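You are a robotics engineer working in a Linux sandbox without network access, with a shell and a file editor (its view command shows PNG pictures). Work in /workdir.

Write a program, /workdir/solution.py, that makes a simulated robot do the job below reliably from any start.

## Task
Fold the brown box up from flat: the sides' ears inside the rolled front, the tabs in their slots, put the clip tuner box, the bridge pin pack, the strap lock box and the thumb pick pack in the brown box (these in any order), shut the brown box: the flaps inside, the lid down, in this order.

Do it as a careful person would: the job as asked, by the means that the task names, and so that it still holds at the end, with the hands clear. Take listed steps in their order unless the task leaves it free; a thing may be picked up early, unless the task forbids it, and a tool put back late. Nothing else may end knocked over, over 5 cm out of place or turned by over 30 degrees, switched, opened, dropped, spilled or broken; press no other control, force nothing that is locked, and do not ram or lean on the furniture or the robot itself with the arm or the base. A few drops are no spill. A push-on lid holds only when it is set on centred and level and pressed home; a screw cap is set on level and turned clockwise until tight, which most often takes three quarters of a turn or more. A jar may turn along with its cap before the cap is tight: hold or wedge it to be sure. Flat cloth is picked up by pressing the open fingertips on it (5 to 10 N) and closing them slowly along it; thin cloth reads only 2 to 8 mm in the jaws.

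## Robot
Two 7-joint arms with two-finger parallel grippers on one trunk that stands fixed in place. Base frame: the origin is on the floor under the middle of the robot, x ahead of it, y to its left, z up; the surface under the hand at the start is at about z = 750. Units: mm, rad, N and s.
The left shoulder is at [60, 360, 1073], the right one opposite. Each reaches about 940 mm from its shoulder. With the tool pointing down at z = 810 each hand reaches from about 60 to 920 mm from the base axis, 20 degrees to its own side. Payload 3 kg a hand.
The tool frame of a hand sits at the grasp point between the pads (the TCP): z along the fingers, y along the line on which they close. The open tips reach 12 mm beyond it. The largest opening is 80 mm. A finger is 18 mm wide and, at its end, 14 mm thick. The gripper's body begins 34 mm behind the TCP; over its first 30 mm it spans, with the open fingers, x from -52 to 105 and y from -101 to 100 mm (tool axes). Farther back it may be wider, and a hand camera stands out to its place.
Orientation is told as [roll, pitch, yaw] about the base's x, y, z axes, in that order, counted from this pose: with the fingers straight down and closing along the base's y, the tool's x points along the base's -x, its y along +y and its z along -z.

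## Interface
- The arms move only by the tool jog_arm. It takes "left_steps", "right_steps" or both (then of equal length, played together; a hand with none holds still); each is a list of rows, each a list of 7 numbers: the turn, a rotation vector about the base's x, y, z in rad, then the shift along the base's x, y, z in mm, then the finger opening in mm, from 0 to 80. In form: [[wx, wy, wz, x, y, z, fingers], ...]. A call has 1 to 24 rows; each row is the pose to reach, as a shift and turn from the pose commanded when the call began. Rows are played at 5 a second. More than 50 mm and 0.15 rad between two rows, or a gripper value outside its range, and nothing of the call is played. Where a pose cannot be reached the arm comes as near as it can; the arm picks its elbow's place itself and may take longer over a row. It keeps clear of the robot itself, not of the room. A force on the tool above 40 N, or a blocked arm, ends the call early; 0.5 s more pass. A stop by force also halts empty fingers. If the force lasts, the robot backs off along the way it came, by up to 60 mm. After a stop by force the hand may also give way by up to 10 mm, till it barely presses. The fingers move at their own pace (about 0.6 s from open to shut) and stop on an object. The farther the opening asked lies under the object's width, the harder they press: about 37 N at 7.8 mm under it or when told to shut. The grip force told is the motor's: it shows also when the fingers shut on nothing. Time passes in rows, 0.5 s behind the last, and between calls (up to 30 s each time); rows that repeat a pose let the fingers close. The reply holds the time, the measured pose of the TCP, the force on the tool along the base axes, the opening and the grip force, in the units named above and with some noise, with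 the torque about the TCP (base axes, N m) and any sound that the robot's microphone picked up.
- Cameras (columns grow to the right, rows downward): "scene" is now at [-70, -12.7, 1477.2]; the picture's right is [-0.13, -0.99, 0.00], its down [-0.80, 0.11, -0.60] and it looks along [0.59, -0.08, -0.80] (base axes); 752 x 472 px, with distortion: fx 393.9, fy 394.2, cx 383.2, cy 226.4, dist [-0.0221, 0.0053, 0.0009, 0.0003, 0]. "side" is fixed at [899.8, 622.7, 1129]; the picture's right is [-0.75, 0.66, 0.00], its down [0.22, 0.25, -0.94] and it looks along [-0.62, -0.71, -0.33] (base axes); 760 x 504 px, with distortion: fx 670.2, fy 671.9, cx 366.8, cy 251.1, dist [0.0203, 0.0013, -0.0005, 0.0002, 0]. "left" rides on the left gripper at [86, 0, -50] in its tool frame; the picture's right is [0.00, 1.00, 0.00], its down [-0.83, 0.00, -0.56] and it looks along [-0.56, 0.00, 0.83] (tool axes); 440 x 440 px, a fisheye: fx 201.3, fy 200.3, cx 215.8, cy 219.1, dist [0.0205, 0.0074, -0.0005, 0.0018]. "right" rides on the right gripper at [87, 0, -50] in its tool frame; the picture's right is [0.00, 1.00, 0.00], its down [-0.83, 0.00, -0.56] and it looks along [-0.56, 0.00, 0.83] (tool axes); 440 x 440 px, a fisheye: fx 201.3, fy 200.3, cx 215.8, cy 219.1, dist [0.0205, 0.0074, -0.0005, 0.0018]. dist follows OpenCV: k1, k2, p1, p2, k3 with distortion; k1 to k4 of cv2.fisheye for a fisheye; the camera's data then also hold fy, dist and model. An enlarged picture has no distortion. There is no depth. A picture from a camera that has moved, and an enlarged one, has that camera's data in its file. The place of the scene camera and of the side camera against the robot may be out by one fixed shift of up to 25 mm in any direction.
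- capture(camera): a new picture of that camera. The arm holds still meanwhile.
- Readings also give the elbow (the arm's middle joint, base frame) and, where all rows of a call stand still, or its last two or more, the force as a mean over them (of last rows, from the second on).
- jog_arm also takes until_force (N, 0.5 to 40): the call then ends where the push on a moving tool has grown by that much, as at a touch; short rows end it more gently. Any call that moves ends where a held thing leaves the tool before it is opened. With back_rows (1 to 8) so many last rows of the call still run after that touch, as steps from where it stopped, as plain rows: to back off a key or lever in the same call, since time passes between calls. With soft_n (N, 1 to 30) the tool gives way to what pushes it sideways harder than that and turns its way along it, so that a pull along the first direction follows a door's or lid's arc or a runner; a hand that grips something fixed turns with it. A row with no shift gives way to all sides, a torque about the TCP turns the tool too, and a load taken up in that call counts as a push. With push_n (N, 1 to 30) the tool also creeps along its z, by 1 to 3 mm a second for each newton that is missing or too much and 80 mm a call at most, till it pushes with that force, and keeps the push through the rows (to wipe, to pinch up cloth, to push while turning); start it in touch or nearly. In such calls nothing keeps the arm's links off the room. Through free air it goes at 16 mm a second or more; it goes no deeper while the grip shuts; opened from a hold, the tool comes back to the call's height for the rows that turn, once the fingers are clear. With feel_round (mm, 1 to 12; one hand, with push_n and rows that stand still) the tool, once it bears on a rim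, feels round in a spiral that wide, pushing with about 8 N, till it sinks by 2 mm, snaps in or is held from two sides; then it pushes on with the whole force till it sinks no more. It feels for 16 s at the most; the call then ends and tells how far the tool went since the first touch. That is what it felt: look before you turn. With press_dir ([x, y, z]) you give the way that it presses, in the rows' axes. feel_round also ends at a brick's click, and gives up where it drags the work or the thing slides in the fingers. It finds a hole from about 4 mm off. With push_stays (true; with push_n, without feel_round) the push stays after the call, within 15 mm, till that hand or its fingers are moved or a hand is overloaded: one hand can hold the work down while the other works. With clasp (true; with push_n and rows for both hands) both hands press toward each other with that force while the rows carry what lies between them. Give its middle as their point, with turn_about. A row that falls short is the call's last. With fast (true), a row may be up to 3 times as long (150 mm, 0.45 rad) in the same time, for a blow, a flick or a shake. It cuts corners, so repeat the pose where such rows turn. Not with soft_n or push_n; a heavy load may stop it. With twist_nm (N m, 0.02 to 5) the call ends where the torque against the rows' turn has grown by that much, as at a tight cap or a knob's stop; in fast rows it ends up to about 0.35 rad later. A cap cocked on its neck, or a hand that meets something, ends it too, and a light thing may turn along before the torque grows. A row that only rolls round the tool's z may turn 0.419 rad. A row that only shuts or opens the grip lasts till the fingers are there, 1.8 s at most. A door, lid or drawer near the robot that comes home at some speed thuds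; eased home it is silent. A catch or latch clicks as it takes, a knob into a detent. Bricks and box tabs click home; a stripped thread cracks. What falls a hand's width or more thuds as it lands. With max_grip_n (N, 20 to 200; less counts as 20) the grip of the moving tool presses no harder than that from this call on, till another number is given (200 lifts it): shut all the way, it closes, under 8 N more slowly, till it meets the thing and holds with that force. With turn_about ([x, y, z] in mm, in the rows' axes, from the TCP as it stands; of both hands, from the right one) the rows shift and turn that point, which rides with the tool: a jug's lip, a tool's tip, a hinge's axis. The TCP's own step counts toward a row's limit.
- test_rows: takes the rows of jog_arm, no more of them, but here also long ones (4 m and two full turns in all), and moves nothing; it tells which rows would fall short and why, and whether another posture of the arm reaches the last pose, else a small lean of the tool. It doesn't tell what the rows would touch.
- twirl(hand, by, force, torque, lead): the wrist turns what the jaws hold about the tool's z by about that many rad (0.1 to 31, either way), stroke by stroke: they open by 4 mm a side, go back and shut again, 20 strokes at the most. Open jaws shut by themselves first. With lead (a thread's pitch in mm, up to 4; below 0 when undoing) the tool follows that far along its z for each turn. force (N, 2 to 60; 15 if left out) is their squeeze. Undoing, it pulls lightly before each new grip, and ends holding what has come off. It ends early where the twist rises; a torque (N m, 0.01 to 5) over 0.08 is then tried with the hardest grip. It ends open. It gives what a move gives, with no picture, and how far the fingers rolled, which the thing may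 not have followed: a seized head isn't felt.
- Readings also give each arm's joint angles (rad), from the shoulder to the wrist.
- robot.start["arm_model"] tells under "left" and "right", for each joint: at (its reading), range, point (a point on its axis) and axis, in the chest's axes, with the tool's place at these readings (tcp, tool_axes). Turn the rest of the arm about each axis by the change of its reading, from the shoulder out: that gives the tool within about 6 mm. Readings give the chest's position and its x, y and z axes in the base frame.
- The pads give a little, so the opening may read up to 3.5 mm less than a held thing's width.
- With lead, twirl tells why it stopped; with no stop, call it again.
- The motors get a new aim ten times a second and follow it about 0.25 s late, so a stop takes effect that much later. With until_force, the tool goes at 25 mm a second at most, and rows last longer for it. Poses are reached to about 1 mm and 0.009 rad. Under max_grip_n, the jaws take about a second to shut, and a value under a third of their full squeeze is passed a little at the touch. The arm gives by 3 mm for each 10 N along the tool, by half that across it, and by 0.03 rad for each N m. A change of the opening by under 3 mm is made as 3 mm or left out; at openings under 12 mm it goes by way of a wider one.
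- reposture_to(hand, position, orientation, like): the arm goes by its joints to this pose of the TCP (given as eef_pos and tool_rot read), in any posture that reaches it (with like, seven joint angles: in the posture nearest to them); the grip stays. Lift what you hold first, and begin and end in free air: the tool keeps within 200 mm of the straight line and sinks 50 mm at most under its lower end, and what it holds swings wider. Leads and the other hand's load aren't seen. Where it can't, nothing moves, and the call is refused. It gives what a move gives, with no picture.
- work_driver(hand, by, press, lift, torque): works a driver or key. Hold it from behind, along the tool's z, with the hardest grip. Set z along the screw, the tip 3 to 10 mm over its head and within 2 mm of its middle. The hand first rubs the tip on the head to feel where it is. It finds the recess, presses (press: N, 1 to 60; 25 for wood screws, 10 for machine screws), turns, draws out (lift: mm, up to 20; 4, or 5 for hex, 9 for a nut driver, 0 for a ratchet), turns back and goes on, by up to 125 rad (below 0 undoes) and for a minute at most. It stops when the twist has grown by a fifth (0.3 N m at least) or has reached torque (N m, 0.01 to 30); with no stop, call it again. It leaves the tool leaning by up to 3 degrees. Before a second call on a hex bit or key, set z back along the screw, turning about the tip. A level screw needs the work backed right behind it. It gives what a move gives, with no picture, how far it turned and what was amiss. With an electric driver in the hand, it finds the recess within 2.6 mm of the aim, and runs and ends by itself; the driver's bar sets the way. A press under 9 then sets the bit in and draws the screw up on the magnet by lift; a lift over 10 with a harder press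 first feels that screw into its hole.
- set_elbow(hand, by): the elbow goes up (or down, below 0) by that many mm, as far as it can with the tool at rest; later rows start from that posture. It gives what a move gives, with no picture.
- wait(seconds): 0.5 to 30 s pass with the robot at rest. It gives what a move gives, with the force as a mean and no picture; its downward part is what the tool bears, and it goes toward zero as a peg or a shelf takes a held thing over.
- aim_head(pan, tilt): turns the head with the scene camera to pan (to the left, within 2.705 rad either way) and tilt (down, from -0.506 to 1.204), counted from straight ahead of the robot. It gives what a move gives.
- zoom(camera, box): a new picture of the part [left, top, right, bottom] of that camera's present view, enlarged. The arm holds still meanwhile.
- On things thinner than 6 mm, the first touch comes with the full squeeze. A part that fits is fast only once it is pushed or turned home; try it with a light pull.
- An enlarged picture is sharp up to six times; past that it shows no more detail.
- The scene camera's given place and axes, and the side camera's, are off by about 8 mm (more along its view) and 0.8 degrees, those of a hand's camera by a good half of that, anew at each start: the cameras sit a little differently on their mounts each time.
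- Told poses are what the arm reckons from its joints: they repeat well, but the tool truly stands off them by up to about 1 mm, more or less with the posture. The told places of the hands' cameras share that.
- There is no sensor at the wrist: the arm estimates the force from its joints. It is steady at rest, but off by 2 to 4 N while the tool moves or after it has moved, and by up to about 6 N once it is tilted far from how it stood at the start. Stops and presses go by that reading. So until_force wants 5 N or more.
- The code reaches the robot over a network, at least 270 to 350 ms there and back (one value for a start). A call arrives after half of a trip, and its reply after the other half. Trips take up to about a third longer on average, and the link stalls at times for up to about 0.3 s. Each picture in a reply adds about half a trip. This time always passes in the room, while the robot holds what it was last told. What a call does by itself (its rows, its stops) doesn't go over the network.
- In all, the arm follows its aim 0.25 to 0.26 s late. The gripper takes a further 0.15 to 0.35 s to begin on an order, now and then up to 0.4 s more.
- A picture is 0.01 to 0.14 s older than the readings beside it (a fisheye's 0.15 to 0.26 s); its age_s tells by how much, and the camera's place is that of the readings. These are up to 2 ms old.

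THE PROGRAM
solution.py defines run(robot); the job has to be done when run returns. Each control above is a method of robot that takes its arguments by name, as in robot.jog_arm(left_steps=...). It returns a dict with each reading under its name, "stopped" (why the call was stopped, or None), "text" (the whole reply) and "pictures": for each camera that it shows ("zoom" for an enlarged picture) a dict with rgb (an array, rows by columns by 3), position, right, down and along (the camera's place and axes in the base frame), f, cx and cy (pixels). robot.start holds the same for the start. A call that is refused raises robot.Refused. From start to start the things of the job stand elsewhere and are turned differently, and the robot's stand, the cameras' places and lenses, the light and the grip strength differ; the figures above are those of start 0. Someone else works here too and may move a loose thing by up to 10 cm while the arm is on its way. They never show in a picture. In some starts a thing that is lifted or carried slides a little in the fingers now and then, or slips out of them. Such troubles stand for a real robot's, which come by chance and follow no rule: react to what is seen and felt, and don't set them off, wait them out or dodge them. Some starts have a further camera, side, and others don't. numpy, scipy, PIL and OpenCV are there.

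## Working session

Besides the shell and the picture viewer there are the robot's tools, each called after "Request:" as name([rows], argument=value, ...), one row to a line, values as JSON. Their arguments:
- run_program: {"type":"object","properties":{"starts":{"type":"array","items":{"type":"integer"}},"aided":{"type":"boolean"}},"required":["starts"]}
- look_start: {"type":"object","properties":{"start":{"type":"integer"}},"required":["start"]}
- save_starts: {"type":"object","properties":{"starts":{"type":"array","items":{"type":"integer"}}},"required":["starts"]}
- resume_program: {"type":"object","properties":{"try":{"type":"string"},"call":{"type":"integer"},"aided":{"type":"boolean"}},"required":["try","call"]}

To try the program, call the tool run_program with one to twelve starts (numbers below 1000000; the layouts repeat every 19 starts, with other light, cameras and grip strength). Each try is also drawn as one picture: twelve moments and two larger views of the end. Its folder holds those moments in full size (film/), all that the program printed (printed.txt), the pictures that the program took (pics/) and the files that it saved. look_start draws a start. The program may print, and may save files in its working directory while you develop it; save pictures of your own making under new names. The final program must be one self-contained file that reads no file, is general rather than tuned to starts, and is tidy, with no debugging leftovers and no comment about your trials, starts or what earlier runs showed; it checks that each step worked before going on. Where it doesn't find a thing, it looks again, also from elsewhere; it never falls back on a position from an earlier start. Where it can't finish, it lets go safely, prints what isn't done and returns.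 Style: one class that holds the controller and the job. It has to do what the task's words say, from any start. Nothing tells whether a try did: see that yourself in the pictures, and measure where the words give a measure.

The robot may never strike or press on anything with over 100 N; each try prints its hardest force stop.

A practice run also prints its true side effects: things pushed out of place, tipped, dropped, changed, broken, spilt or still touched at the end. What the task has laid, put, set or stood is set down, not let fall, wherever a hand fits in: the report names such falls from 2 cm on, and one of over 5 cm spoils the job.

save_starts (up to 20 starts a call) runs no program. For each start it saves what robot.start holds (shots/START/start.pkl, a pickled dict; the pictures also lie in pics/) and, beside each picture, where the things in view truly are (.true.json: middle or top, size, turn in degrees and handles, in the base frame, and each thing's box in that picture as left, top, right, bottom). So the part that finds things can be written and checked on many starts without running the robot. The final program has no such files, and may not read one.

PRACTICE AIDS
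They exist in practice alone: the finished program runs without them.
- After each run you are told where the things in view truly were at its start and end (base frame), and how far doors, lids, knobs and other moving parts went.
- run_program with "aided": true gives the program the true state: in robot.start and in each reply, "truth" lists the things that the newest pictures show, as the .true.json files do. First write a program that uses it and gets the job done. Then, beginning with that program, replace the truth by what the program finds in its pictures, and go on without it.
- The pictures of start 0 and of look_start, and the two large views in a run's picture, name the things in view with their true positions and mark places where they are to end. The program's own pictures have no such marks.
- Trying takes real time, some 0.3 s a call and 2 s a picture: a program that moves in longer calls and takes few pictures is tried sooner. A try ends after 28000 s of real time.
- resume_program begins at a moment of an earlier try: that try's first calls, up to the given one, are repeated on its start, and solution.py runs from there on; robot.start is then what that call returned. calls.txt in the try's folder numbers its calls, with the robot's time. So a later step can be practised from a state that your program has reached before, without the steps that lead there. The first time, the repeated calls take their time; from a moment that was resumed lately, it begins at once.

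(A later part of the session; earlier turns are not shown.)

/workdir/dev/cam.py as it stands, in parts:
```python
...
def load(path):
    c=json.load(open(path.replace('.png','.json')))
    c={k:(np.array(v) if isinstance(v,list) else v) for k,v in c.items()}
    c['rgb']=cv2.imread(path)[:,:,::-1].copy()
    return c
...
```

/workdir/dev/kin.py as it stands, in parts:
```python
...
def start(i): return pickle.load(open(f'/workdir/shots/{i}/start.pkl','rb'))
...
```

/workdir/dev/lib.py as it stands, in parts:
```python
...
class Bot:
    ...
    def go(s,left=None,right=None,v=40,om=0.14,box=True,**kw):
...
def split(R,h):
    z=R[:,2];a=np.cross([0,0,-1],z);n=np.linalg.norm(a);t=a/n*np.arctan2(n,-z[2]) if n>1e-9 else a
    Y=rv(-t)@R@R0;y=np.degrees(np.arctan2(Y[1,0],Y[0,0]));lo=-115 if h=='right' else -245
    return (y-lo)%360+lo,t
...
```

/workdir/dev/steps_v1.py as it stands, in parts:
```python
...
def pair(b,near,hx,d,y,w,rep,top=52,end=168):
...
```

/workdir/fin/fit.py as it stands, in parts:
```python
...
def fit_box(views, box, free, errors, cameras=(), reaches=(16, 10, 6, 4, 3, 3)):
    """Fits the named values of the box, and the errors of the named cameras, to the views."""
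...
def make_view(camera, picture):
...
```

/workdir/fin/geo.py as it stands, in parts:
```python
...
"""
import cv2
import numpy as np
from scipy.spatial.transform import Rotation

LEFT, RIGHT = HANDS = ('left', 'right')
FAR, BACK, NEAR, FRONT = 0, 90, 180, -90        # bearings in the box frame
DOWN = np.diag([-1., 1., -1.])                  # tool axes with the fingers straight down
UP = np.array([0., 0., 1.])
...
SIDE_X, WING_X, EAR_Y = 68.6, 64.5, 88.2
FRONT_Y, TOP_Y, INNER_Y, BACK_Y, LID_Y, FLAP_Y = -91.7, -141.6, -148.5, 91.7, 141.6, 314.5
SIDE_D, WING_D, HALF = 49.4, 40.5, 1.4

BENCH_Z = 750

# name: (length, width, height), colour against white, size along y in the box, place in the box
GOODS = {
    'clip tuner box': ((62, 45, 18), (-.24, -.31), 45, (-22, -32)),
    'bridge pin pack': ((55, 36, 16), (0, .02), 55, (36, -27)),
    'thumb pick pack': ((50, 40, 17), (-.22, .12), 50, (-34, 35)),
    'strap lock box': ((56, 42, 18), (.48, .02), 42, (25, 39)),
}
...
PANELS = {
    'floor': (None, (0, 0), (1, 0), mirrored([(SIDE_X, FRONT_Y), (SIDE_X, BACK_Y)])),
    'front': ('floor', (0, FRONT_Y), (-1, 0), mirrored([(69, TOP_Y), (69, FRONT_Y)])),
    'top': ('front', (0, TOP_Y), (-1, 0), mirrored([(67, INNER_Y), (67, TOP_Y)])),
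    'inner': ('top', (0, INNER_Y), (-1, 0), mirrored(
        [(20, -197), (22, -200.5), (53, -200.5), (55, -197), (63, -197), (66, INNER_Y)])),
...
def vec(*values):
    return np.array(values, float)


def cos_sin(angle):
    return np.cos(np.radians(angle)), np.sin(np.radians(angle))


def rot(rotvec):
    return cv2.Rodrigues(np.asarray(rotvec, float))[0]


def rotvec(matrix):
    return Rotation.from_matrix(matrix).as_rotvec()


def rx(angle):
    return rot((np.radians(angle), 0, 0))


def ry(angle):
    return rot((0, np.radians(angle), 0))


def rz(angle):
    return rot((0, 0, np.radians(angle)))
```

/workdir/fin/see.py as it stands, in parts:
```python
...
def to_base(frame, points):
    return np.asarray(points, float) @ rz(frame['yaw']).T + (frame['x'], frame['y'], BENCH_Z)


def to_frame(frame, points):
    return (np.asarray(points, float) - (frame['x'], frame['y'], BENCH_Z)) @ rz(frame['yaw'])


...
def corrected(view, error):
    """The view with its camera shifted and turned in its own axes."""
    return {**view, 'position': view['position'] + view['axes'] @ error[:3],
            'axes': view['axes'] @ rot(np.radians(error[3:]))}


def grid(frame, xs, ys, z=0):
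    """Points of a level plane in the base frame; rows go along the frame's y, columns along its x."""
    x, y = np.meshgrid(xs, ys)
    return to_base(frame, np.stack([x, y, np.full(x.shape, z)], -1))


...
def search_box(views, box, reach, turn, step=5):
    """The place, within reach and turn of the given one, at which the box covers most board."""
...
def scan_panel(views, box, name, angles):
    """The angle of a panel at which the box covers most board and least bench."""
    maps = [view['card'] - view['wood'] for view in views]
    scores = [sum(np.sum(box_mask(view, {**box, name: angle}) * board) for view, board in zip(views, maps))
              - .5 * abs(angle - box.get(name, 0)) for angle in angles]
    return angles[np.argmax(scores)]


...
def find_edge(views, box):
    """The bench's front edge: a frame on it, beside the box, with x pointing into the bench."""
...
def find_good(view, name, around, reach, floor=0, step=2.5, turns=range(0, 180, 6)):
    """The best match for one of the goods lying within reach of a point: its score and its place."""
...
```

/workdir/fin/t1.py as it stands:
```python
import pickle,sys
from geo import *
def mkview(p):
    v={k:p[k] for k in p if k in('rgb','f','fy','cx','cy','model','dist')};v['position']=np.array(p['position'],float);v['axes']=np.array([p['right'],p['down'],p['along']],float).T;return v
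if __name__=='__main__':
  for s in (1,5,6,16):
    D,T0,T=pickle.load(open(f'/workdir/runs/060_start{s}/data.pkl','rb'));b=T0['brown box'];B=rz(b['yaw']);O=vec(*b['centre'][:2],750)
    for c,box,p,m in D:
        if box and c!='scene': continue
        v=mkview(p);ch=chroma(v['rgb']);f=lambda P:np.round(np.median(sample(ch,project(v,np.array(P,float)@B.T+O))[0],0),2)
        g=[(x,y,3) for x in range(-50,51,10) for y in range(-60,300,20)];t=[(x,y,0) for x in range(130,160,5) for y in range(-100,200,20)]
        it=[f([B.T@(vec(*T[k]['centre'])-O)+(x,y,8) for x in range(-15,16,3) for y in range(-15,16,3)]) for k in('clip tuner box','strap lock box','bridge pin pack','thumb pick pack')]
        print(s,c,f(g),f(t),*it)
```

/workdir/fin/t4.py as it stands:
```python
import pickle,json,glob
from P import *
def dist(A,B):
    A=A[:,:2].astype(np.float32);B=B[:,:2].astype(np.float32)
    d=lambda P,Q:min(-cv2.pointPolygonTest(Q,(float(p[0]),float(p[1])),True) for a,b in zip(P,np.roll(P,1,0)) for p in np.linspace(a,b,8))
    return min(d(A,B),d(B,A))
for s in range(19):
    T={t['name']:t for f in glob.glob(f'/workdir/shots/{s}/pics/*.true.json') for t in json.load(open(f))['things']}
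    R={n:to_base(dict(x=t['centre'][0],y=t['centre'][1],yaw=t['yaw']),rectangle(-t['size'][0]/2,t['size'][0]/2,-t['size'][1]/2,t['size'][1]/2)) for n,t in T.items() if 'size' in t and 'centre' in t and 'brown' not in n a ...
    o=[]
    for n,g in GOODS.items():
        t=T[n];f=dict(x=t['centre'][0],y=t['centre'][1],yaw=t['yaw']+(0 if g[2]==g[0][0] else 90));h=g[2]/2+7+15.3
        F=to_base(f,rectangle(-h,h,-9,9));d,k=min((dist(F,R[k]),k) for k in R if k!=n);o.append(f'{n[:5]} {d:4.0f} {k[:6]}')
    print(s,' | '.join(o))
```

```bash
cd /workdir; cat dev/e13.py; python3 - <<'E'
import pickle,numpy as np
S=pickle.load(open('/workdir/shots/0/start.pkl','rb'))
print([k for k in S]); print(S['arm_model']['left']['range'], S['arm_model']['left']['point'][:2], S['arm_model']['right']['point'][:2])
for s in range(19):
    S=pickle.load(open(f'/workdir/shots/{s}/start.pkl','rb'));print(s,S['left_eef_pos'],S['left_tool_rot'],S['right_eef_pos'],S['right_tool_rot'],S['head pan, tilt'],list(S['pictures']))
E
grep -h '  ! ' runs/0*/log.txt | cut -c1-260 | sed 's/[0-9]\+/N/g' | sort | uniq -c | sort -rn | head -12
```

```text
def main(b):
    b.strict=False
    D=[];t=b.T['brown box'];T0=dict(b.T)
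    def shot(c,box=None):
        r=b.take(b.r.zoom(camera=c,box=box) if box else b.r.capture(camera=c));p=r['pictures']['zoom' if box else c]
        D.append((c,box,p,b.meas(c) if c!='scene' else None));return p
    b.frame(t['centre'][:2],t['yaw']);c=b.cams['scene'];u,v=project(c,b.O+b.B@A(0,70,0))
    shot('scene',[int(max(0,u-220)),int(max(0,v-120)),int(u+220),int(v+120)])
    yaw=t['yaw'];b.frame((b.O+b.B@A(0,70,0))[:2]-A(0,70),0 if abs(yaw)<30 else yaw)
    for L,R in(((A(20,280,290),tool(0),80),(A(20,-140,290),tool(0),80)),(homepose('left'),homepose('right'))):
        mv(b,left=[L],right=[R]);joints(b,'')
        for h in('left','right'): shot(h);shot(h,[60,20,380,340])
    shot('scene')
    pickle.dump((D,T0,b.T),open('data.pkl','wb'))
['stopped', 'text', 'time_s', 'left_eef_pos', 'left_tool_rot', 'left_ft_force', 'left_wrist_torque', 'left_width', 'left_grasp_force', 'left_joint angles', 'left_elbow', 'right_eef_pos', 'right_tool_rot', 'right_ft_force', 'right_wrist_torque', 'right_width', 'right_grasp_force', 'right_joint angles', 'right_elbow', 'chest position', 'chest axes', 'head pan, tilt', 'pictures', 'arm_model']
[[-2.86234, 2.86234], [-1.72788, 1.72788], [-2.86234, 2.86234], [0.10472, 3.03687], [-2.86234, 2.86234], [-0.57596, 3.12414], [-3.64774, 2.07694]] [[60.0, 360.0, 0.0], [60.0, 360.0, 0.0]] [[60.0, -360.0, 0.0], [60.0, -360.0, 0.0]]
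0 [655.3, 137.5, 1059.3] [0.0, 0.0, 0.0] [539.6, -408.9, 982.1] [0.0, 0.0, 0.0] [-0.134, 0.932] ['scene', 'right', 'left', 'side']
1 [486.8, 222.0, 1036.0] [0.0, 0.0, 0.0] [450.9, -257.8, 1082.6] [0.0, 0.0, 0.0] [-0.007, 0.881] ['scene', 'right', 'left', 'side']
2 [527.4, 167.3, 1062.9] [0.005, 0.002, -0.003] [536.2, -241.0, 1009.0] [0.0, 0.002, 0.0] [-0.079, 0.927] ['scene', 'right', 'left', 'side']
3 [534.4, 216.2, 1089.7] [0.0, 0.0, 0.002] [499.1, -320.3, 1022.3] [0.0, 0.0, 0.0] [-0.065, 0.932] ['scene', 'right', 'left', 'side']
4 [480.2, 70.6, 1045.0] [0.0, 0.0, 0.0] [494.1, -318.6, 1087.1] [0.0, 0.0, 0.0] [-0.045, 0.981] ['scene', 'right', 'left', 'side']
5 [443.7, 298.0, 1084.4] [0.0, 0.0, 0.0] [584.2, -114.6, 1054.9] [0.0, 0.0, 0.0] [0.079, 1.026] ['scene', 'right', 'left', 'side']
6 [522.1, 283.9, 1030.2] [-0.002, 0.0, 0.002] [523.8, -228.1, 1042.0] [0.0, 0.0, 0.0] [0.019, 0.883] ['scene', 'right', 'left', 'side']
7 [640.4, 227.7, 1035.2] [0.0, 0.0, 0.0] [605.6, -250.8, 1015.6] [0.0, 0.0, 0.0] [0.162, 0.981] ['scene', 'right', 'left', 'side']
8 [518.2, 146.1, 1016.9] [0.0, 0.0, 0.0] [450.6, -384.5, 1091.5] [0.0, 0.0, 0.0] [-0.138, 0.895] ['scene', 'right', 'left', 'side']
9 [567.1, 242.8, 984.8] [0.0, 0.0, 0.0] [600.2, -271.2, 1020.2] [0.0, 0.0, 0.0] [-0.005, 0.806] ['scene', 'right', 'left', 'side']
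10 [607.5, 232.3, 997.3] [0.0, 0.0, 0.0] [596.5, -310.0, 1070.1] [0.003, -0.003, -0.003] [0.07, 1.026] ['scene', 'right', 'left', 'side']
11 [533.1, 156.0, 1063.3] [0.0, 0.002, -0.002] [502.1, -312.0, 1032.3] [0.0, 0.0, 0.0] [0.026, 0.965] ['scene', 'right', 'left', 'side']
12 [516.5, 176.7, 1037.2] [0.0, 0.0, -0.002] [610.5, -310.0, 1038.6] [0.0, 0.0, 0.0] [0.007, 0.977] ['scene', 'right', 'left', 'side']
13 [468.5, 254.9, 1065.5] [0.002, 0.002, -0.002] [551.8, -180.4, 1071.7] [0.0, 0.0, -0.002] [0.073, 0.932] ['scene', 'right', 'left', 'side']
14 [619.6, 111.3, 993.3] [0.0, 0.0, 0.0] [519.1, -388.3, 1058.5] [0.0, 0.001, 0.002] [-0.178, 0.946] ['scene', 'right', 'left', 'side']
15 [619.9, 222.2, 1047.0] [0.0, 0.0, 0.0] [486.1, -230.9, 1070.9] [0.0, 0.0, 0.0] [0.065, 0.904] ['scene', 'right', 'left', 'side']
16 [550.5, 173.5, 1059.8] [0.0, 0.0, 0.0] [533.9, -225.0, 1029.4] [0.0, -0.001, 0.002] [-0.073, 0.887] ['scene', 'right', 'left', 'side']
17 [469.0, 335.2, 1066.5] [0.0, -0.002, -0.001] [653.4, -101.4, 1083.4] [0.0, 0.0, 0.002] [0.113, 1.019] ['scene', 'right', 'left', 'side']
18 [573.2, 43.8, 1052.9] [0.0, 0.0, 0.0] [465.2, -468.7, 1046.7] [0.0, 0.002, -0.002] [-0.232, 0.941] ['scene', 'right', 'left', 'side']
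     11   ! stopped in row N (right hand): the force on the tool passed its limit at N N (the readings are from after the 
      5   !  ['stops so far: N, the hardest at N N']
      4   ! stopped in row N (right hand): the held thing left the tool 
      4   !  ['left hand out of reach, approached as far as the arm can: row N (row N: the arm would meet the other arm; short by N.N mm and N.N rad)']
      3   !  ['heard: click, click']
      2   ! stopped in row N (left hand): the force on the tool passed its limit at N N (the readings are from after the  
      2   ! stopped in row N (left hand): the force on the tool passed its limit at N N (the readings are from after the 
      2   !  ['right hand out of reach, approached as far as the arm can: row N (row N: the arm would meet the other arm; short by N.N mm and N.N rad)']
      2   !  ["right hand out of reach, approached as far as the arm can: row N (row N: the arm would meet the robot's body; short by N.N mm and N.N rad)"]
      2   !  ["left hand out of reach, approached as far as the arm can: row N (row N: the arm would meet the robot's body; short by N.N mm and N.N rad)"]
      1   ! stopped in row N (right hand): the force on the tool passed its limit at N N (the readings are from after the ['right hand out of reach, approached as far as the arm can: row N (row N: the arm would meet the other arm; short by N.N mm and N.N rad)']
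      1   ! stopped in row N (right hand): the force on the tool passed its limit at N N (the readings are from after the ['left hand out of reach, approached as far as the arm can: row N (row N: the arm would meet the other arm; short by N.N mm and N.N rad)']
```

```bash
cd /workdir; df -h . | tail -1; du -sh runs; ls runs/060_start1/pics; cat runs/060_start1/pics/*left.json | head -c 900; echo; cat runs/060_start1/calls.txt | head; free -g | head -2
```

```text
/dev/vda        252G  2.1G   80G   3% /
567M	runs
000_left.json
000_left.png
000_right.json
000_right.png
000_scene.json
000_scene.png
000_side.json
000_side.png
001_zoom.json
001_zoom.png
003_left.json
003_left.png
004_zoom.json
004_zoom.png
005_right.json
005_right.png
006_zoom.json
006_zoom.png
009_left.json
009_left.png
010_zoom.json
010_zoom.png
011_right.json
011_right.png
012_zoom.json
012_zoom.png
013_scene.json
013_scene.png
{"position": [401.1, 221.8, 1087.0], "right": [0.0001, 1.0, -0.0002], "down": [0.8272, 0.0, 0.5618], "along": [0.5618, -0.0002, -0.8272], "f": 201.3, "cx": 215.8, "cy": 219.1, "fy": 200.3, "dist": [0.0205, 0.0074, -0.0005, 0.0018], "model": "fisheye", "age_s": 0.208}{"position": [416.2, 199.3, 1092.0], "right": [0.0002, 1.0, -0.0004], "down": [0.8273, 0.0002, 0.5618], "along": [0.5618, -0.0005, -0.8273], "f": 201.3, "cx": 215.8, "cy": 219.1, "fy": 200.3, "dist": [0.0205, 0.0074, -0.0005, 0.0018], "model": "fisheye", "age_s": 0.189}{"position": [523.4, 395.8, 992.8], "right": [1.0, 0.0003, 0.0007], "down": [-0.0002, -0.8281, 0.5605], "along": [0.0008, -0.5605, -0.8281], "f": 201.3, "cx": 215.8, "cy": 219.1, "fy": 200.3, "dist": [0.0205, 0.0074, -0.0005, 0.0018], "model": "fisheye", "age_s": 0.205}
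1 0.5 s zoom
2 2.5 s jog_arm
3 3.0 s capture
4 3.6 s zoom
5 4.2 s capture
6 4.7 s zoom
7 7.9 s jog_arm
8 8.3 s capture
9 8.9 s zoom
10 9.5 s capture
               total        used        free      shared  buff/cache   available
Mem:               3           0           3           0           0           3
```

```bash
cd /workdir/fin; mkdir -p old; mv fit.py t1.py t2.py t4.py old/ 2>/dev/null
python3 - <<'E'
s=open('geo.py').read()
s=s.replace("import cv2\nimport numpy as np\n","from functools import partial\n\nimport cv2\nimport numpy as np\n")
s=s.replace("(-22, -32))","(-22.5, -31.5))").replace("(36, -27))","(35.5, -26.5))").replace("(-34, 35))","(-33, 36.5))").replace("(25, 39))","(25, 42))")
s=s.replace("BENCH_Z = 750\n","""BENCH_Z = 750
SHOULDER = {LEFT: (60, 360), RIGHT: (60, -360)}
POSTURE = {LEFT: [-.4, -.2, .7, 2.6, .2, .7, -1.4], RIGHT: [-.7, -.2, .7, 2.6, .3, .7, -1.8]}
HOOKING_X = 92                                  # box to bench's edge while the near side overhangs
""")
open('geo.py','w').write(s)
E
cat > pose.py <<'E'


# ---------------------------------------------------------------- poses of a hand

def tool(yaw=0, lean=0, toward=0):
    """Tool axes: fingers down and turned by yaw, the hand's body then leaned toward a bearing."""
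    return rz(toward) @ ry(lean) @ rz(yaw - toward) @ DOWN


def facing(out, lean):
    """Tool axes with the camera and the lean toward a bearing, and the fingers spread across it."""
    return tool(out + 180, lean, out)


def yaw_and_lean(hand, axes):
    """Tool axes as a yaw within the wrist's range and a lean as a rotation vector."""
    axis = np.cross(-UP, axes[:, 2])
    lean = axis * np.arctan2(np.linalg.norm(axis), -axes[2, 2]) / (np.linalg.norm(axis) + 1e-12)
    upright, lowest = rot(-lean) @ axes @ DOWN, -115 if hand == RIGHT else -255
    return (np.degrees(np.arctan2(upright[1, 0], upright[0, 0])) - lowest) % 360 + lowest, lean


def at(point, axes, spot, opening):
    """The pose that puts a spot of the tool at a point."""
    return vec(*point) - axes @ spot, axes, opening


def tips(x, y, out, lean, opening, z):
    """The pose with the fingertips over a point and their lowest edge at height z."""
    return at((x, y, z + 7 * cos_sin(lean)[1]), facing(out, lean), (0, 0, 12), opening)


def pressing(pin):
    """Poses that pin board to the bench with about 20 N; pin gives the pose for a height."""
    return [pin(2 * HALF + z) for z in (12, 4, 1, -3.6, -7.2, -7.2)]


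def against(hinge, out, angle, depth, lean, opening, overlap=14, bite=3.5, floor=1.5, flip=False):
    """The pose with the fingers' sides on the outer face of a panel that rises at an angle.

    The tips reach past the panel's edge by overlap, press in by bite and stay above floor.
    With flip, the camera is on the panel's side of the hand.
    """
    outward, (c, s), (cl, sl) = vec(*cos_sin(out), 0), cos_sin(angle), cos_sin(lean)
    along, normal = c * outward + s * UP, s * outward - c * UP
    finger, across = sl * outward + cl * UP, cl * outward - sl * UP
    if angle < 90 - lean:
        point = hinge + depth * along + HALF * normal - overlap * finger - bite * outward / cl
    else:
        point = hinge + (depth - overlap) * along + (HALF - bite + max(0, -15 * across @ normal)) * normal
    point = point + finger * max(0, floor - (point + 16 * across)[2]) / cl
    return at(point, tool(out if flip else out + 180, lean, out), (8.8 if flip else -8.8, 0, 12), opening)


def shifted(pose, x=0, y=0, z=0):
    return pose[0] + (x, y, z), *pose[1:]


def opened(pose, opening):
    return *pose[:2], opening


def hinged(pose, y, angle, z=HALF):
    """The pose turned about a hinge that runs along x."""
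    return (0, y, z) + rx(angle) @ (pose[0] - (0, y, z)), rx(angle) @ pose[1], pose[2]


def in_base(frame, pose):
    return to_base(frame, pose[0]), rz(frame['yaw']) @ pose[1], pose[2]


def in_frame(frame, pose):
    return to_frame(frame, pose[0]), rz(-frame['yaw']) @ pose[1], pose[2]


def arc(first, last, step=13):
    return np.linspace(first, last, int(np.ceil(abs(last - first) / step)) + 1)


HOME = {LEFT: tips(40, 390, BACK, 0, 80, 180), RIGHT: tips(40, -190, FRONT, 0, 80, 180)}
FRONT_GRIP = vec(0, -88.3, 32), tool(), 0


def waypoint(hand, pose):
    """An upright pose between a hand's home and a pose, clear of the other hand's way."""
    (x, y, z), axes, opening = pose
    if hand == RIGHT:
        x, y = .6 * vec(x, y) + .4 * HOME[hand][0][:2]
    else:
        x, y = x + 25 * np.sign(x), min(y + 170, HOME[hand][0][1])
    return vec(x, y, max(z, 120) + 20), tool(yaw_and_lean(hand, axes)[0]), opening


def on_flap(pose, flap, lid):
    """A pose on the flat flap, carried along as the flap folds and the lid rises."""
    return hinged(hinged(hinged(pose, FLAP_Y, flap), LID_Y, .35 * lid), BACK_Y, .65 * lid)


def flap_grip(opening=0, back=0):
    return vec(0, FLAP_Y + 27 + back, HALF), rx(-90) @ tool(), opening


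def on_lid(angle, distance, out=0):
    """A point of the lid, at a distance from its hinge, when it has swung up by an angle."""
    wall, along = vec(0, *cos_sin(min(90, .68 * angle))), vec(0, *cos_sin(angle))
    return (0, BACK_Y, HALF) + (LID_Y - BACK_Y) * wall + distance * along + out * vec(0, along[2], -along[1])


# ---------------------------------------------------------------- room on the bench

def frame_at(frame, x, y, yaw=0):
    x, y, _ = to_base(frame, (x, y, 0))
    return {'x': x, 'y': y, 'yaw': frame['yaw'] + yaw}


def place_in(frame, other):
    """Where one frame lies in another: x, y and yaw."""
    return *to_frame(frame, (other['x'], other['y'], 0))[:2], other['yaw'] - frame['yaw']


def reach_to(hand, frame, x=0, y=0):
    return np.linalg.norm(to_base(frame, (x, y, 0))[:2] - SHOULDER[hand])


def covered(frames, points):
    """Whether a point lies on the blank, or where the fingers work round it, at one of its places."""
    x, y, _ = np.concatenate([to_frame(frame, points).reshape(-1, 3) for frame in frames]).T
    return np.any((abs(x) < 148) & (-180 < y) & (y < 328) | (abs(x) < 97) & (-230 < y) & (y < 386))


def slide_plan(box, edge):
    """The blank's places as it is pushed sideways to the edge, and the side to push each end from.

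    Friction acts as if at y = 55 with a radius of gyration of 150.
    """
    x, y, yaw = place_in(edge, frame_at(box, 0, 55))
    push = (x - HOOKING_X) / cos_sin(yaw / 2)[0]
    dx, dy = push * vec(*cos_sin(yaw / 2))
    frames = [frame_at(frame_at(edge, x - k * dx, y - k * dy, (1 - k) * yaw), 0, -55) for k in np.linspace(0, 1, 6)]
    twist = np.radians(yaw) * 150 ** 2
    return frames, {RIGHT: np.copysign(1, 279 * push + twist), LEFT: np.copysign(1, 213 * push - twist)}


def work_place(box, edge):
    """The place near the blank's own at which both hands reach all of its panels."""
    def strain(frame):
        return sum(max(0, excess) for excess in (
            reach_to(LEFT, frame, 108, 38) - 750, reach_to(LEFT, frame, 40, 390) - 720,
            reach_to(RIGHT, frame, 0, 240) - 740, 320 - reach_to(RIGHT, frame, -118, 0)))

    y = place_in(edge, slide_plan(box, edge)[0][-1])[1]
    x = np.clip(430 + to_frame(edge, (0, 0, 0))[0], 105, 165)
    return frame_at(edge, x, y + min(range(-200, 201, 10), key=lambda k: strain(frame_at(edge, x, y + k)) + .1 * abs(k)))


def grip_frame(hand, name, good):
    """A frame on one of the goods whose y runs across the size that will lie along the box's y."""
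    size, _, across, _ = GOODS[name]
    lowest = -45 if hand == RIGHT else -135
    return {**good, 'yaw': (good['yaw'] + 90 * (across == size[0]) - lowest) % 180 + lowest}


def finger_room(name, goods):
    """How far the open fingers round one of the goods stay from the others."""
    ys = GOODS[name][2] / 2 + vec(7, 15, 23)
    fingers = grid(grip_frame(RIGHT, name, goods[name]), (-9, 0, 9), [*ys, *-ys])
    return min([20] + [np.min(np.max(np.abs(to_frame(good, fingers)) - vec(*GOODS[other][0][:2], np.inf) / 2, -1))
                       for other, good in goods.items() if other != name])
E
cat > job.py <<'E'


# ---------------------------------------------------------------- the robot and its job

class BoxPacker:
    """Moves both arms, keeps track of the box and the goods, and does the job step by step."""

    def __init__(self, robot):
        self.robot, self.reading = robot, robot.start
        self.aims = {hand: (*self.measured(hand), self.width(hand)) for hand in HANDS}
        self.errors = {hand: np.zeros(6) for hand in HANDS}
        self.box = self.edge = self.work = None
        self.card, self.goods, self.views = {}, {}, []
        self.latched = False

    # ------------------------------------------------------------ moving

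    def measured(self, hand):
        turn = Rotation.from_euler('xyz', self.reading[hand + '_tool_rot']).as_matrix()
        return vec(*self.reading[hand + '_eef_pos']), turn @ DOWN

    def width(self, hand):
        return self.reading[hand + '_width']

    def height(self, hand):
        """Of the fingertips over the bench, with the fingers pointing down."""
        return self.reading[hand + '_eef_pos'][2] - BENCH_Z - 12

    def sync(self, hands):
        for hand in hands:
            self.aims[hand] = *self.measured(hand), self.aims[hand][2]

    def play(self, rows, **options):
        """Plays a list of poses of the base frame for each hand, up to a touch if one is asked for."""
        count = max(map(len, rows.values()))
        while count:
            steps = {}
            for hand, poses in rows.items():
                poses = rows[hand] = poses + poses[-1:] * (count - len(poses))
                place, axes, _ = self.aims[hand]
                steps[hand + '_steps'] = [vec(*rotvec(a @ axes.T), *(p - place), w).tolist() for p, a, w in poses[:24]]
            self.reading = self.robot.jog_arm(**steps, **options)
            stop, short = self.reading['stopped'] or '', 'out of reach' in self.reading['text']
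            played = min(count, int(stop.split('row ')[1].split()[0]) if 'row ' in stop else 24)
            self.aims.update({hand: poses[played - 1] for hand, poses in rows.items()})
            if stop or short:
                miss = max(np.linalg.norm(self.aims[hand][0] - self.measured(hand)[0]) for hand in rows)
                self.sync(rows)
                if 'until_force' in options and not short and 'left the tool' not in stop:
                    return
                if stop and 'left the tool' not in stop or short and miss > 12:
                    raise RuntimeError(stop or 'out of reach')
            rows = {hand: poses[played:] or poses[-1:] for hand, poses in rows.items()}
            count -= played

    def rows(self, hand, poses, step, turn):
        """Even rows from a hand's aim through poses of the base frame."""
        rows = [self.aims[hand]]
        for place, axes, opening in poses:
            start, first, _ = rows[-1]
            twist = rotvec(axes @ first.T)
            count = int(np.ceil(max(np.linalg.norm(place - start) / step, np.linalg.norm(twist) / turn, 1e-9)))
            rows += [(start + (place - start) * k, rot(twist * k) @ first, opening)
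                     for k in np.arange(1, count + 1) / count]
        return rows[1:]

    def move(self, paths, step=40, frame=None, **options):
        """Moves the hands through poses of the box frame, by at most step mm a row."""
        self.play({hand: self.rows(hand, [in_base(frame or self.box, pose) for pose in poses], step, .14)
                   for hand, poses in paths.items()}, **options)

    def travel(self, paths, frame=None):
        """Moves the hands quickly through free air, turning each wrist the way that it can go."""
        rows = {hand: [] for hand in paths}
        for hand, poses in paths.items():
            start, (yaw, lean) = self.aims[hand][0], yaw_and_lean(hand, self.aims[hand][1])
            for pose in poses:
                place, axes, opening = in_base(frame or self.box, pose)
                last_yaw, last_lean = yaw_and_lean(hand, axes)
                turn = np.radians(abs(last_yaw - yaw)) + np.linalg.norm(last_lean - lean)
                count = int(np.ceil(max(np.linalg.norm(place - start) / 80, turn / .38, 1e-9)))
                rows[hand] += [(start + (place - start) * k,
                                rot(lean + (last_lean - lean) * k) @ tool(yaw + (last_yaw - yaw) * k), opening)
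                               for k in np.arange(1, count + 1) / count]
                if len(poses) > 1:
                    rows[hand].append(rows[hand][-1])
                start, yaw, lean = place, last_yaw, last_lean
        self.play(rows, fast=True)
        self.sync(paths)

    def aim(self, hand):
        return in_frame(self.box, self.aims[hand])

    def enter(self, left, right):
        """Takes both hands from home to poses over the box, the left one last."""
        self.travel({LEFT: [waypoint(LEFT, left)], RIGHT: [waypoint(RIGHT, right), right]})
        self.travel({LEFT: [left]})

    def go_home(self):
        """Takes both hands up and to their ends of the box, the left one first."""
        frame = {**self.box, 'yaw': self.edge['yaw']}
        homes = {**HOME, LEFT: shifted(HOME[LEFT], y=-2 * max(0, reach_to(LEFT, frame, 40, 390) - 730))}
        poses = {hand: in_frame(frame, self.aims[hand]) for hand in HANDS}
        above = {hand: shifted(pose, z=max(0, 100 - pose[0][2])) for hand, pose in poses.items()}
        away = [hand for hand in HANDS if np.linalg.norm(poses[hand][0] - homes[hand][0]) > 25]
        if away:
            self.travel({hand: [above[hand]] + [waypoint(hand, above[hand])] * (hand == LEFT) for hand in away}, frame)
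            self.travel({hand: [waypoint(hand, above[hand])] * (hand == RIGHT) + [homes[hand]] for hand in away}, frame)
        for hand in away:
            if abs(self.reading[hand + '_joint angles'][0] - POSTURE[hand][0]) > .9:
                self.reading = self.robot.reposture_to(hand=hand, position=self.reading[hand + '_eef_pos'],
                                                       orientation=self.reading[hand + '_tool_rot'], like=POSTURE[hand])
                self.sync([hand])

    def let_go(self):
        """Sets down what is held, opens the fingers and draws both hands back along them."""
        self.sync(HANDS)
        for hand in HANDS:
            if self.reading[hand + '_grasp_force'] > 5 and self.width(hand) > 1.5:
                self.move({hand: [shifted(self.aim(hand), z=min(0, 6 - self.height(hand)))]}, 5, until_force=6)
                self.move({hand: [opened(self.aim(hand), min(80, self.width(hand) + 12))] * 3})
        self.move({hand: [shifted(self.aim(hand), *(-45 * self.aim(hand)[1][:, 2]))] for hand in HANDS}, 15)

    # ------------------------------------------------------------ looking

    def view(self, hand):
        picture = self.robot.capture(camera=hand)['pictures'][hand]
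        return corrected(make_view(hand, picture, self.card.get(hand)), self.errors[hand])

    def survey(self):
        """Finds the blank, the bench's edge and the goods, and calibrates the hand cameras."""
        for head in (None, (0, .9), (.45, .85), (-.45, .85)):
            if head:
                self.robot.aim_head(pan=head[0], tilt=head[1])
            scene = make_view('scene', self.robot.capture(camera='scene')['pictures']['scene'])
            box = search_box([scene], {'x': 500, 'y': -50, 'yaw': 0}, 350, 66)
            frame = frame_at(box, 0, 70, -np.clip(box['yaw'], -30, 30))
            self.travel({LEFT: [(vec(20, 210, 290), tool(), 80)], RIGHT: [(vec(20, -210, 290), tool(), 80)]}, frame)
            views = [self.view(hand) for hand in HANDS]
            self.box, _, agreement = fit_box(views, search_box(views, box, 120, 30), ['x', 'y', 'yaw'], HANDS)
            rise, self.edge = find_edge(views, self.box)
            if agreement < .6 or rise < 30:
                continue
            self.go_home()
            views += [self.view(hand) for hand in HANDS]
            self.box, errors, agreement = fit_box(views, self.box, ['x', 'y', 'yaw'], HANDS, (20, 12, 8, 5, 3, 3))
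            if agreement > .75:
                break
        else:
            raise RuntimeError('the flat box was not found')
        self.errors, self.card = errors, {view['camera']: view['colour'] for view in views}
        self.views = [corrected(view, errors[view['camera']]) for view in views]
        self.edge = find_edge(self.views[:2], self.box)[1]
        self.work = work_place(self.box, self.edge)
        for name in GOODS:
            self.spot(name, self.views)

    def look(self, expected):
        """Measures the box's place and the angles of the panels that a step should have folded."""
        self.views = [self.view(hand) for hand in HANDS]
        for reach in (0, 130, 300):
            box = {**self.box, **expected}
            if reach:
                box = search_box(self.views, box, reach, 30)
            box = fit_box(self.views, box, ['x', 'y', 'yaw'], reaches=(20, 12, 8, 5))[0]
            for name, angle in expected.items():
                box[name] = scan_panel(self.views, box, name, arc(angle, min(0, self.box.get(name, 0)), 6))
            box, _, agreement = fit_box(self.views, box, ['x', 'y', 'yaw', *expected], reaches=(8, 5, 3, 3))
            if agreement > .6:
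                self.box = box
                return
        raise RuntimeError('the box was not found')

    def spot(self, name, views, around=None, reach=300):
        """Notes where one of the goods lies, if a view shows it near a point or below its camera."""
        found = [find_good(view, name, view['position'] if around is None else around, reach) for view in views]
        score, good = max(found, key=lambda pair: pair[0])
        if score > .52:
            self.goods[name] = good
        return score > .52

    def find(self, name):
        """Looks for one of the goods from one place after another."""
        self.go_home()
        if self.spot(name, [self.view(hand) for hand in HANDS]):
            return
        for hand, y in ((RIGHT, -40), (LEFT, 240), (RIGHT, -330), (LEFT, 520)):
            self.travel({hand: [(vec(70, y, 230), tool(), 80)]})
            found = self.spot(name, [self.view(hand)])
            self.go_home()
            if found:
                return
        raise RuntimeError(f'the {name} was not found')

    # ------------------------------------------------------------ doing and checking

    def achieve(self, what, done, step, expected=None, attempts=3):
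        """Repeats a step until the cameras show that it is done."""
        for _ in range(attempts):
            if done():
                return
            try:
                step()
                self.go_home()
                self.look(expected or {})
            except (RuntimeError, self.robot.Refused) as trouble:
                print(f'Trouble while trying to {what}: {trouble}')
                self.let_go()
                self.go_home()
                self.look(expected or {})
        if not done():
            raise RuntimeError(f'could not {what}')

    def crease(self, step, expected, share=.6):
        """Repeats a step until its panels stay folded by a share of the expected angles."""
        def cleared_step():
            self.clear_way()
            step()

        self.achieve('fold the ' + ' and '.join(expected),
                     lambda: all(self.box.get(name, 0) > share * angle for name, angle in expected.items()),
                     cleared_step, expected)

    def run(self):
        jobs = [('folding the box up', self.fold_up), ('packing the goods', self.pack), ('shutting the box', self.shut)]
        try:
            while jobs:
                jobs[0][1]()
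                jobs.pop(0)
        except (RuntimeError, self.robot.Refused) as trouble:
            print(f'Not done: {", ".join(name for name, _ in jobs)} ({trouble}).')
            if self.box:
                with suppress(RuntimeError, self.robot.Refused):
                    self.let_go()
                    self.go_home()

    def fold_up(self):
        """Creases each panel far enough to stay, rolls the front over the ears and latches it."""
        self.survey()
        self.achieve("bring the blank to the bench's edge", self.overhangs, self.push_to_edge, attempts=6)
        self.crease(self.hook_near_side, {'near side': 44})
        self.achieve('push the blank back', lambda: place_in(self.box, self.work)[0] < 10, self.push_back)
        self.crease(partial(self.tilt, 1, SIDE_X, 30, 80, 14, 50, 60), {'far side': 16}, .45)
        self.crease(partial(self.fold, 1, 'side', 55, 0, 95), {'far side': 50})
        self.crease(partial(self.tilt, 1, WING_X, 240, 60, 5, 60, 72), {'far wing': 18}, .45)
        self.crease(partial(self.tilt, -1, WING_X, 240, 60, 5, 58, 72), {'near wing': 18}, .45)
        self.crease(partial(self.fold_pair, 'wing', 240, 20), {'near wing': 88, 'far wing': 88}, .8)
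        self.crease(partial(self.fold_pair, 'side', 15, 40), {'near side': 82, 'far side': 82}, .8)
        self.box.update({name: -28 for name in PANELS if 'ear' in name.split()})
        self.crease(partial(self.fold_ears, -1), {'near front ear': 84, 'far front ear': 84}, .4)
        self.crease(self.tilt_over_front, {'front': 18}, .45)
        self.achieve('roll the front in', lambda: self.latched and self.box['front'] > 75, self.roll_front,
                     {'front': 90, 'top': 90, 'inner': 90}, 4)
        self.crease(partial(self.fold_ears, 1), {'near back ear': 85, 'far back ear': 85}, .4)
        self.crease(self.fold_flap, {'flap': 62})

    def pack(self):
        for _ in GOODS:
            for name in GOODS:
                if name not in self.goods:
                    self.find(name)
            loose = [name for name in GOODS if not self.packed(name)]
            if loose:
                name = max(loose, key=lambda name: finger_room(name, self.goods))
                self.achieve(f'pack the {name}', partial(self.packed, name), partial(self.put_in, name), attempts=5)

    def shut(self):
        self.achieve('raise the lid', lambda: self.lid_angle() > 12, self.raise_lid, {'back': 12, 'lid': 13})
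        self.achieve('shut the lid', lambda: self.lid_angle() > 172, self.close_lid, {'back': 89, 'lid': 92, 'flap': 88})

    # ------------------------------------------------------------ placing the blank

    def overhangs(self):
        x, y, yaw = place_in(self.edge, self.box)
        return -9 < x - HOOKING_X < 6 and abs(yaw) < 2.5 and abs(y - place_in(self.edge, self.work)[1]) < 25

    def way(self):
        """The places that the blank has yet to pass through."""
        if self.box.get('near side', 0) > 25:
            return [self.box, self.work]
        hooking = frame_at(self.edge, HOOKING_X, place_in(self.edge, self.work)[1])
        return slide_plan(self.box, self.edge)[0] + [hooking, self.work]

    def skim(self, fingers):
        """Lowers fingertips beside the blank to feel the bench; gives heights just clear of it."""
        self.travel({hand: [finger(60)] for hand, finger in fingers.items()})
        self.move({hand: [finger(z) for z in (15, 4, -2.5, -2.5)] for hand, finger in fingers.items()}, 25)
        if any(self.height(hand) > 2.2 for hand in fingers):
            raise RuntimeError('a finger came down on something')
        return {hand: self.height(hand) + 1 if self.height(hand) > -1.8 else 1.4 for hand in fingers}

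    def push_to_edge(self):
        self.clear_way()
        x, y, yaw = place_in(self.edge, self.box)
        shift = place_in(self.edge, self.work)[1] - y
        if abs(shift) > 20 and abs(x - HOOKING_X) < 15 and abs(yaw) < 4:
            self.push_along(shift)
        else:
            self.push_sideways()

    def push_sideways(self):
        """Slides and turns the blank with a fingertip at each of its ends."""
        def finger(hand, gap, z):
            x, y, out = (80.8, -160 - gap, FRONT) if hand == RIGHT else (71.3, 336, BACK)
            return tips(sides[hand] * (x + gap), y, out, 0, 0, z)

        frames, sides = slide_plan(self.box, self.edge)
        z = self.skim({hand: partial(finger, hand, 8) for hand in HANDS})
        self.move({hand: [finger(hand, 8, z[hand] + 1), finger(hand, 8, z[hand])] for hand in HANDS})
        paths = {hand: [in_base(frame, finger(hand, 0, z[hand])) for frame in frames] for hand in HANDS}
        count = 1 + int(max(np.linalg.norm(path[1][0] - path[2][0]) for path in paths.values()) / 10)
        self.play({hand: self.rows(hand, path[:1], 6, 1) + [
            (a[0] + (b[0] - a[0]) * k, b[1], 0) for a, b in zip(path, path[1:]) for k in np.arange(1, count + 1) / count]
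            for hand, path in paths.items()})
        self.box.update(frames[-1])
        self.move({hand: [finger(hand, 6, z[hand] + 3), finger(hand, 6, 60)] for hand in HANDS}, 30)

    def push_along(self, shift):
        """Slides the blank lengthwise with two fingertips on its end."""
        hand, end, out = (RIGHT, -209.3, FRONT) if shift > 0 else (LEFT, 364.8, BACK)
        start = partial(tips, 0, end - 8 * np.sign(shift), out, 0, 60)
        z = self.skim({hand: start})[hand]
        last = tips(0, end + shift, out, 0, 60, z)
        self.move({hand: [start(z + 1), start(z), last, shifted(last, y=-6 * np.sign(shift), z=3)]}, 10)
        self.box.update(frame_at(self.box, 0, shift))

    def push_back(self):
        """Pushes the blank away from the edge by its raised near side."""
        self.clear_way()
        side = partial(against, (-SIDE_X, 70, HALF), NEAR, self.box['near side'], SIDE_D, 25, 80, 14)
        shift = place_in(self.box, self.work)[0]
        self.travel({RIGHT: [waypoint(RIGHT, side(-12)), shifted(side(-12), z=50)]})
        self.move({RIGHT: [side(-12)]}, 25)
        self.move({RIGHT: [side(0), shifted(side(0), shift), shifted(side(0), shift - 26)]}, 12)
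        self.box.update(frame_at(self.box, shift, 0))

    # ------------------------------------------------------------ folding

    def hook_near_side(self):
        """Folds the overhanging near side up from below while the left hand pins the floor."""
        def hook(angle, bite=3.5):
            return against((-SIDE_X, y, HALF), NEAR, angle, SIDE_D, 25, 0, bite=bite, floor=-50)

        y = np.clip(-80 - self.box['y'], -60, 60)
        pin = partial(tips, 10, min(y + 30, 50), FAR, 16, 80)
        self.enter(pin(45), shifted(hook(0, -10), z=60))
        self.move({LEFT: pressing(pin), RIGHT: [shifted(hook(0, -10), z=25), hook(0, -10)]}, 25)
        self.move({RIGHT: [hook(0, -3), hook(0, 1)] + [hook(angle) for angle in (4, *arc(13, 88), 88)]}, 28)
        self.move({RIGHT: [hook(angle, 0) for angle in (75, 60, 45)] + [hook(38, -14)]})

    def tilt(self, g, hinge_x, pin_y, opening, lean, top, y):
        """Starts a crease: pins a far (g = 1) or near panel and tilts the blank up by its other side."""
        def hook(angle, bite=2, give=10):
            c, s = cos_sin(angle)
            hinge = g * (hinge_x - (SIDE_X + hinge_x) * c), y, HALF + (SIDE_X + hinge_x) * s
            return against(hinge, out, side + angle + give, SIDE_D, 25 + .35 * angle, 0, 40, bite, flip=g < 0)

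        out, side = (NEAR, self.box['near side']) if g > 0 else (FAR, self.box['far side'])
        pin = partial(tips, g * (hinge_x + 13), pin_y, 180 - out, lean, opening)
        self.enter(pin(70), shifted(hook(0, -28, 0), z=60))
        self.move({LEFT: pressing(pin), RIGHT: [shifted(hook(0, -26, 0), z=10), hook(0, -10, 0)]}, 25)
        self.move({RIGHT: [hook(0, 0, 6), hook(0, 3, 22), hook(3, 3, 18)]
                   + [hook(angle) for angle in (*arc(8, top, 8), top)]}, 30)
        self.move({RIGHT: [hook(angle, 0, 3) for angle in arc(top - 10, 15, 10)] + [hook(10, -15, 0), hook(0, -26, 0)]}, 45)
        self.move({LEFT: [pin(17)]}, 6)

    def fold(self, g, kind, y, opening, top, from_home=True):
        """Folds the far (g = 1) or near side or wing to an angle while the other hand pins the blank."""
        def hook(angle, bite=3.5):
            lean = np.interp(angle, (70, 125), (14, 20) if g > 0 else (18, 21))
            return against((g * hinge_x, y + g * stagger, HALF), out, angle, depth, lean, opening,
                           np.interp(angle, (100, 150), (12, 7)), bite)

        hand, other, out, name = (LEFT, RIGHT, FAR, 'far ' + kind) if g > 0 else (RIGHT, LEFT, NEAR, 'near ' + kind)
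        hinge_x, depth, spread, clear = (SIDE_X, SIDE_D, 80, 70) if kind == 'side' else (WING_X, WING_D, 60, 62)
        stagger, hold = (23, 6) if top > 120 else (0, 1)
        pin_x = -12 if g > 0 else 22 if kind == 'side' else 26
        pin = partial(tips, pin_x, y - g * stagger, 180 - out, 17 + g, spread)
        first, rest = self.box[name], .52 * top - 4
        hover = {hand: shifted(hook(first, -14), z=clear - 7), other: pin(clear)}
        if from_home:
            self.enter(**hover)
        else:
            self.travel({key: [pose] for key, pose in hover.items()})
        self.move({other: pressing(pin), hand: [shifted(hook(first, -14), z=10), hook(first, -12)]}, 25)
        self.move({hand: [hook(first, -3), hook(first, 1)] + [hook(angle) for angle in arc(first + 6, top)]
                   + [hook(top)] * hold}, 28)
        self.move({hand: [hook(angle, 0) for angle in arc(top - 14, rest, 17)] + [hook(rest - 4, -12)]})
        free = hook(rest - 4, -14)
        self.move({hand: [shifted(free, z=max(10, clear + 14 - free[0][2]))], other: [pin(clear)]})

    def fold_pair(self, kind, y, opening):
        """Overfolds both sides or both wings, so that they spring back to upright."""
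        todo = [g for g, name in ((-1, 'near '), (1, 'far ')) if self.box[name + kind] < 74]
        for g in todo:
            self.fold(g, kind, y, opening, 158, g == todo[0])

    def fold_ears(self, f):
        """Overfolds the front (f = -1) or back ears inward while the other hand holds the box."""
        def finger(g, angle, up=0, gap=0):
            c, s = cos_sin(angle)
            x, y = (vec(g * SIDE_X, f * EAR_Y) + 42 * vec(-g * s, f * c)
                    + (HALF + gap + 15.3 * abs(c) + 8.5 * abs(s)) * vec(g * c, f * s))
            return tips(x, y, out, lean, 0, z + up)

        hand, out, lean, z = (RIGHT, FRONT, 14, 18) if f < 0 else (LEFT, BACK, 22, 23)
        pin = partial(tips, 0, 120, FAR, 0, 80)
        if f < 0:
            self.travel({RIGHT: [finger(1, -45, 70, 8)], LEFT: [pin(120), pin(62)]})
            self.move({LEFT: pressing(pin), RIGHT: [finger(1, -45, 20, 8), finger(1, -45, 0, 8)]}, 25)
        else:
            self.grip(RIGHT, FRONT_GRIP, 34, {LEFT: [finger(1, -45, 45, 8)]})
        for g in (1, -1):
            self.move({hand: [finger(g, -45, 45, 8)] * (g < 0) + [finger(g, -45, 0, 8)]
                       + [finger(g, angle) for angle in [*arc(-45, 160, 20)] + [160] * 5 + [135, 110, 90]]
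                       + [finger(g, 80, 10, 3), finger(g, 80, 45, 3)]}, 32)
        if f > 0:
            self.release(RIGHT, 30)

    def grip(self, hand, pose, opening, others):
        """Takes hold of a wall from above, while the other hand travels."""
        self.travel({hand: [opened(shifted(pose, z=50), opening)], **others})
        self.move({hand: [opened(pose, opening)]}, 25)
        self.move({hand: [pose] * 2})
        if not 1.2 < self.width(hand) < 14:
            raise RuntimeError('the wall is not between the fingers')

    def release(self, hand, opening):
        free = opened(self.aim(hand), opening)
        self.move({hand: [free, free, shifted(free, z=50)]})

    def tilt_over_front(self):
        """Starts the front's crease: pins the front and tilts the blank up by a wing."""
        def lifted(angle):
            return hinged(hinged(wing, BACK_Y, min(1, angle / 20)), FRONT_Y, angle)

        wing, pin = (vec(WING_X, 270, 27), facing(BACK, 24), 0), partial(tips, 0, -122, FRONT, 20, 40)
        self.grip(LEFT, wing, 30, {RIGHT: [pin(60)]})
        self.move({RIGHT: pressing(pin)}, 25)
        self.move({LEFT: [lifted(angle) for angle in [3, *arc(8, 49, 6)] + [49] * 12 + [*arc(43, 17, 6)]]}, 48)
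        self.move({RIGHT: [pin(z) for z in (3, 30, 70)], LEFT: [lifted(angle) for angle in (17, 17, 12, 7, 2, 0)]})
        self.release(LEFT, 30)

    def roll_front(self):
        """Folds the front up over the ears, rolls it inward and presses its tabs into their slots."""
        def outer(angle, bite=4):
            return against((0, FRONT_Y, HALF), FRONT, angle, 105.3, np.interp(angle, (50, 90), (25, 20)), 0, bite=bite)

        def upper(angle, bite=3):
            return against((0, -88.5, 51.3), FRONT, angle, 52, np.interp(angle, (110, 170), (20, 10)), 0,
                           np.interp(angle, (140, 190), (13, 8)), bite)

        def astride(y, z, lean):
            return at((0, y, z), tool(0, lean, FRONT), (0, -22, 12), 44)

        side, first = (vec(69.5, 45, 37), facing(BACK, 20), 0), self.box['front']
        if self.box.get('top', 0) < 25:
            self.grip(LEFT, side, 44, {RIGHT: [shifted(outer(first, -14), z=30)]})
            self.move({RIGHT: [outer(first, bite) for bite in (-14, -3, 1)] + [outer(angle) for angle in arc(first + 5, 92, 9)]
                       + [upper(angle) for angle in [*arc(110, 200)] + [200] * 6]}, 28)
            self.move({RIGHT: [upper(angle, 0) for angle in (170, 140, 115)] + [outer(85, 0), outer(70, 0), outer(60, -10),
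                                                                                 shifted(outer(60, -10), y=-25, z=20)]})
            self.travel({RIGHT: [astride(-195, 95, 20)]})
        else:
            self.grip(LEFT, side, 44, {RIGHT: [astride(-195, 95, 20)]})
        self.move({RIGHT: [astride(*pose) for pose in ((-195, 50, 25), (-150, 55, 25), (-115, 48, 25), (-102, 41, 25),
                                                       (-94, 35, 23), (-93.5, 31, 14), (-93.5, 28, 7))]}, 22)
        free = opened(side, 30)
        self.move({LEFT: [free, free, shifted(free, z=45), shifted(free, y=90, z=80)]})
        self.latch()

    def latch(self):
        """Squeezes the rolled front flat and presses on it until the tabs click."""
        def fingers(z, opening):
            return vec(0, -71.5, z + 12), tool(), opening

        self.move({RIGHT: [fingers(29, 44), fingers(29, 27), fingers(29, 27), fingers(12, 27)]}, 8)
        self.box.update(frame_at(self.box, 0, 16.8))
        self.sounds = ''
E
echo
```

```text
(no output)
```

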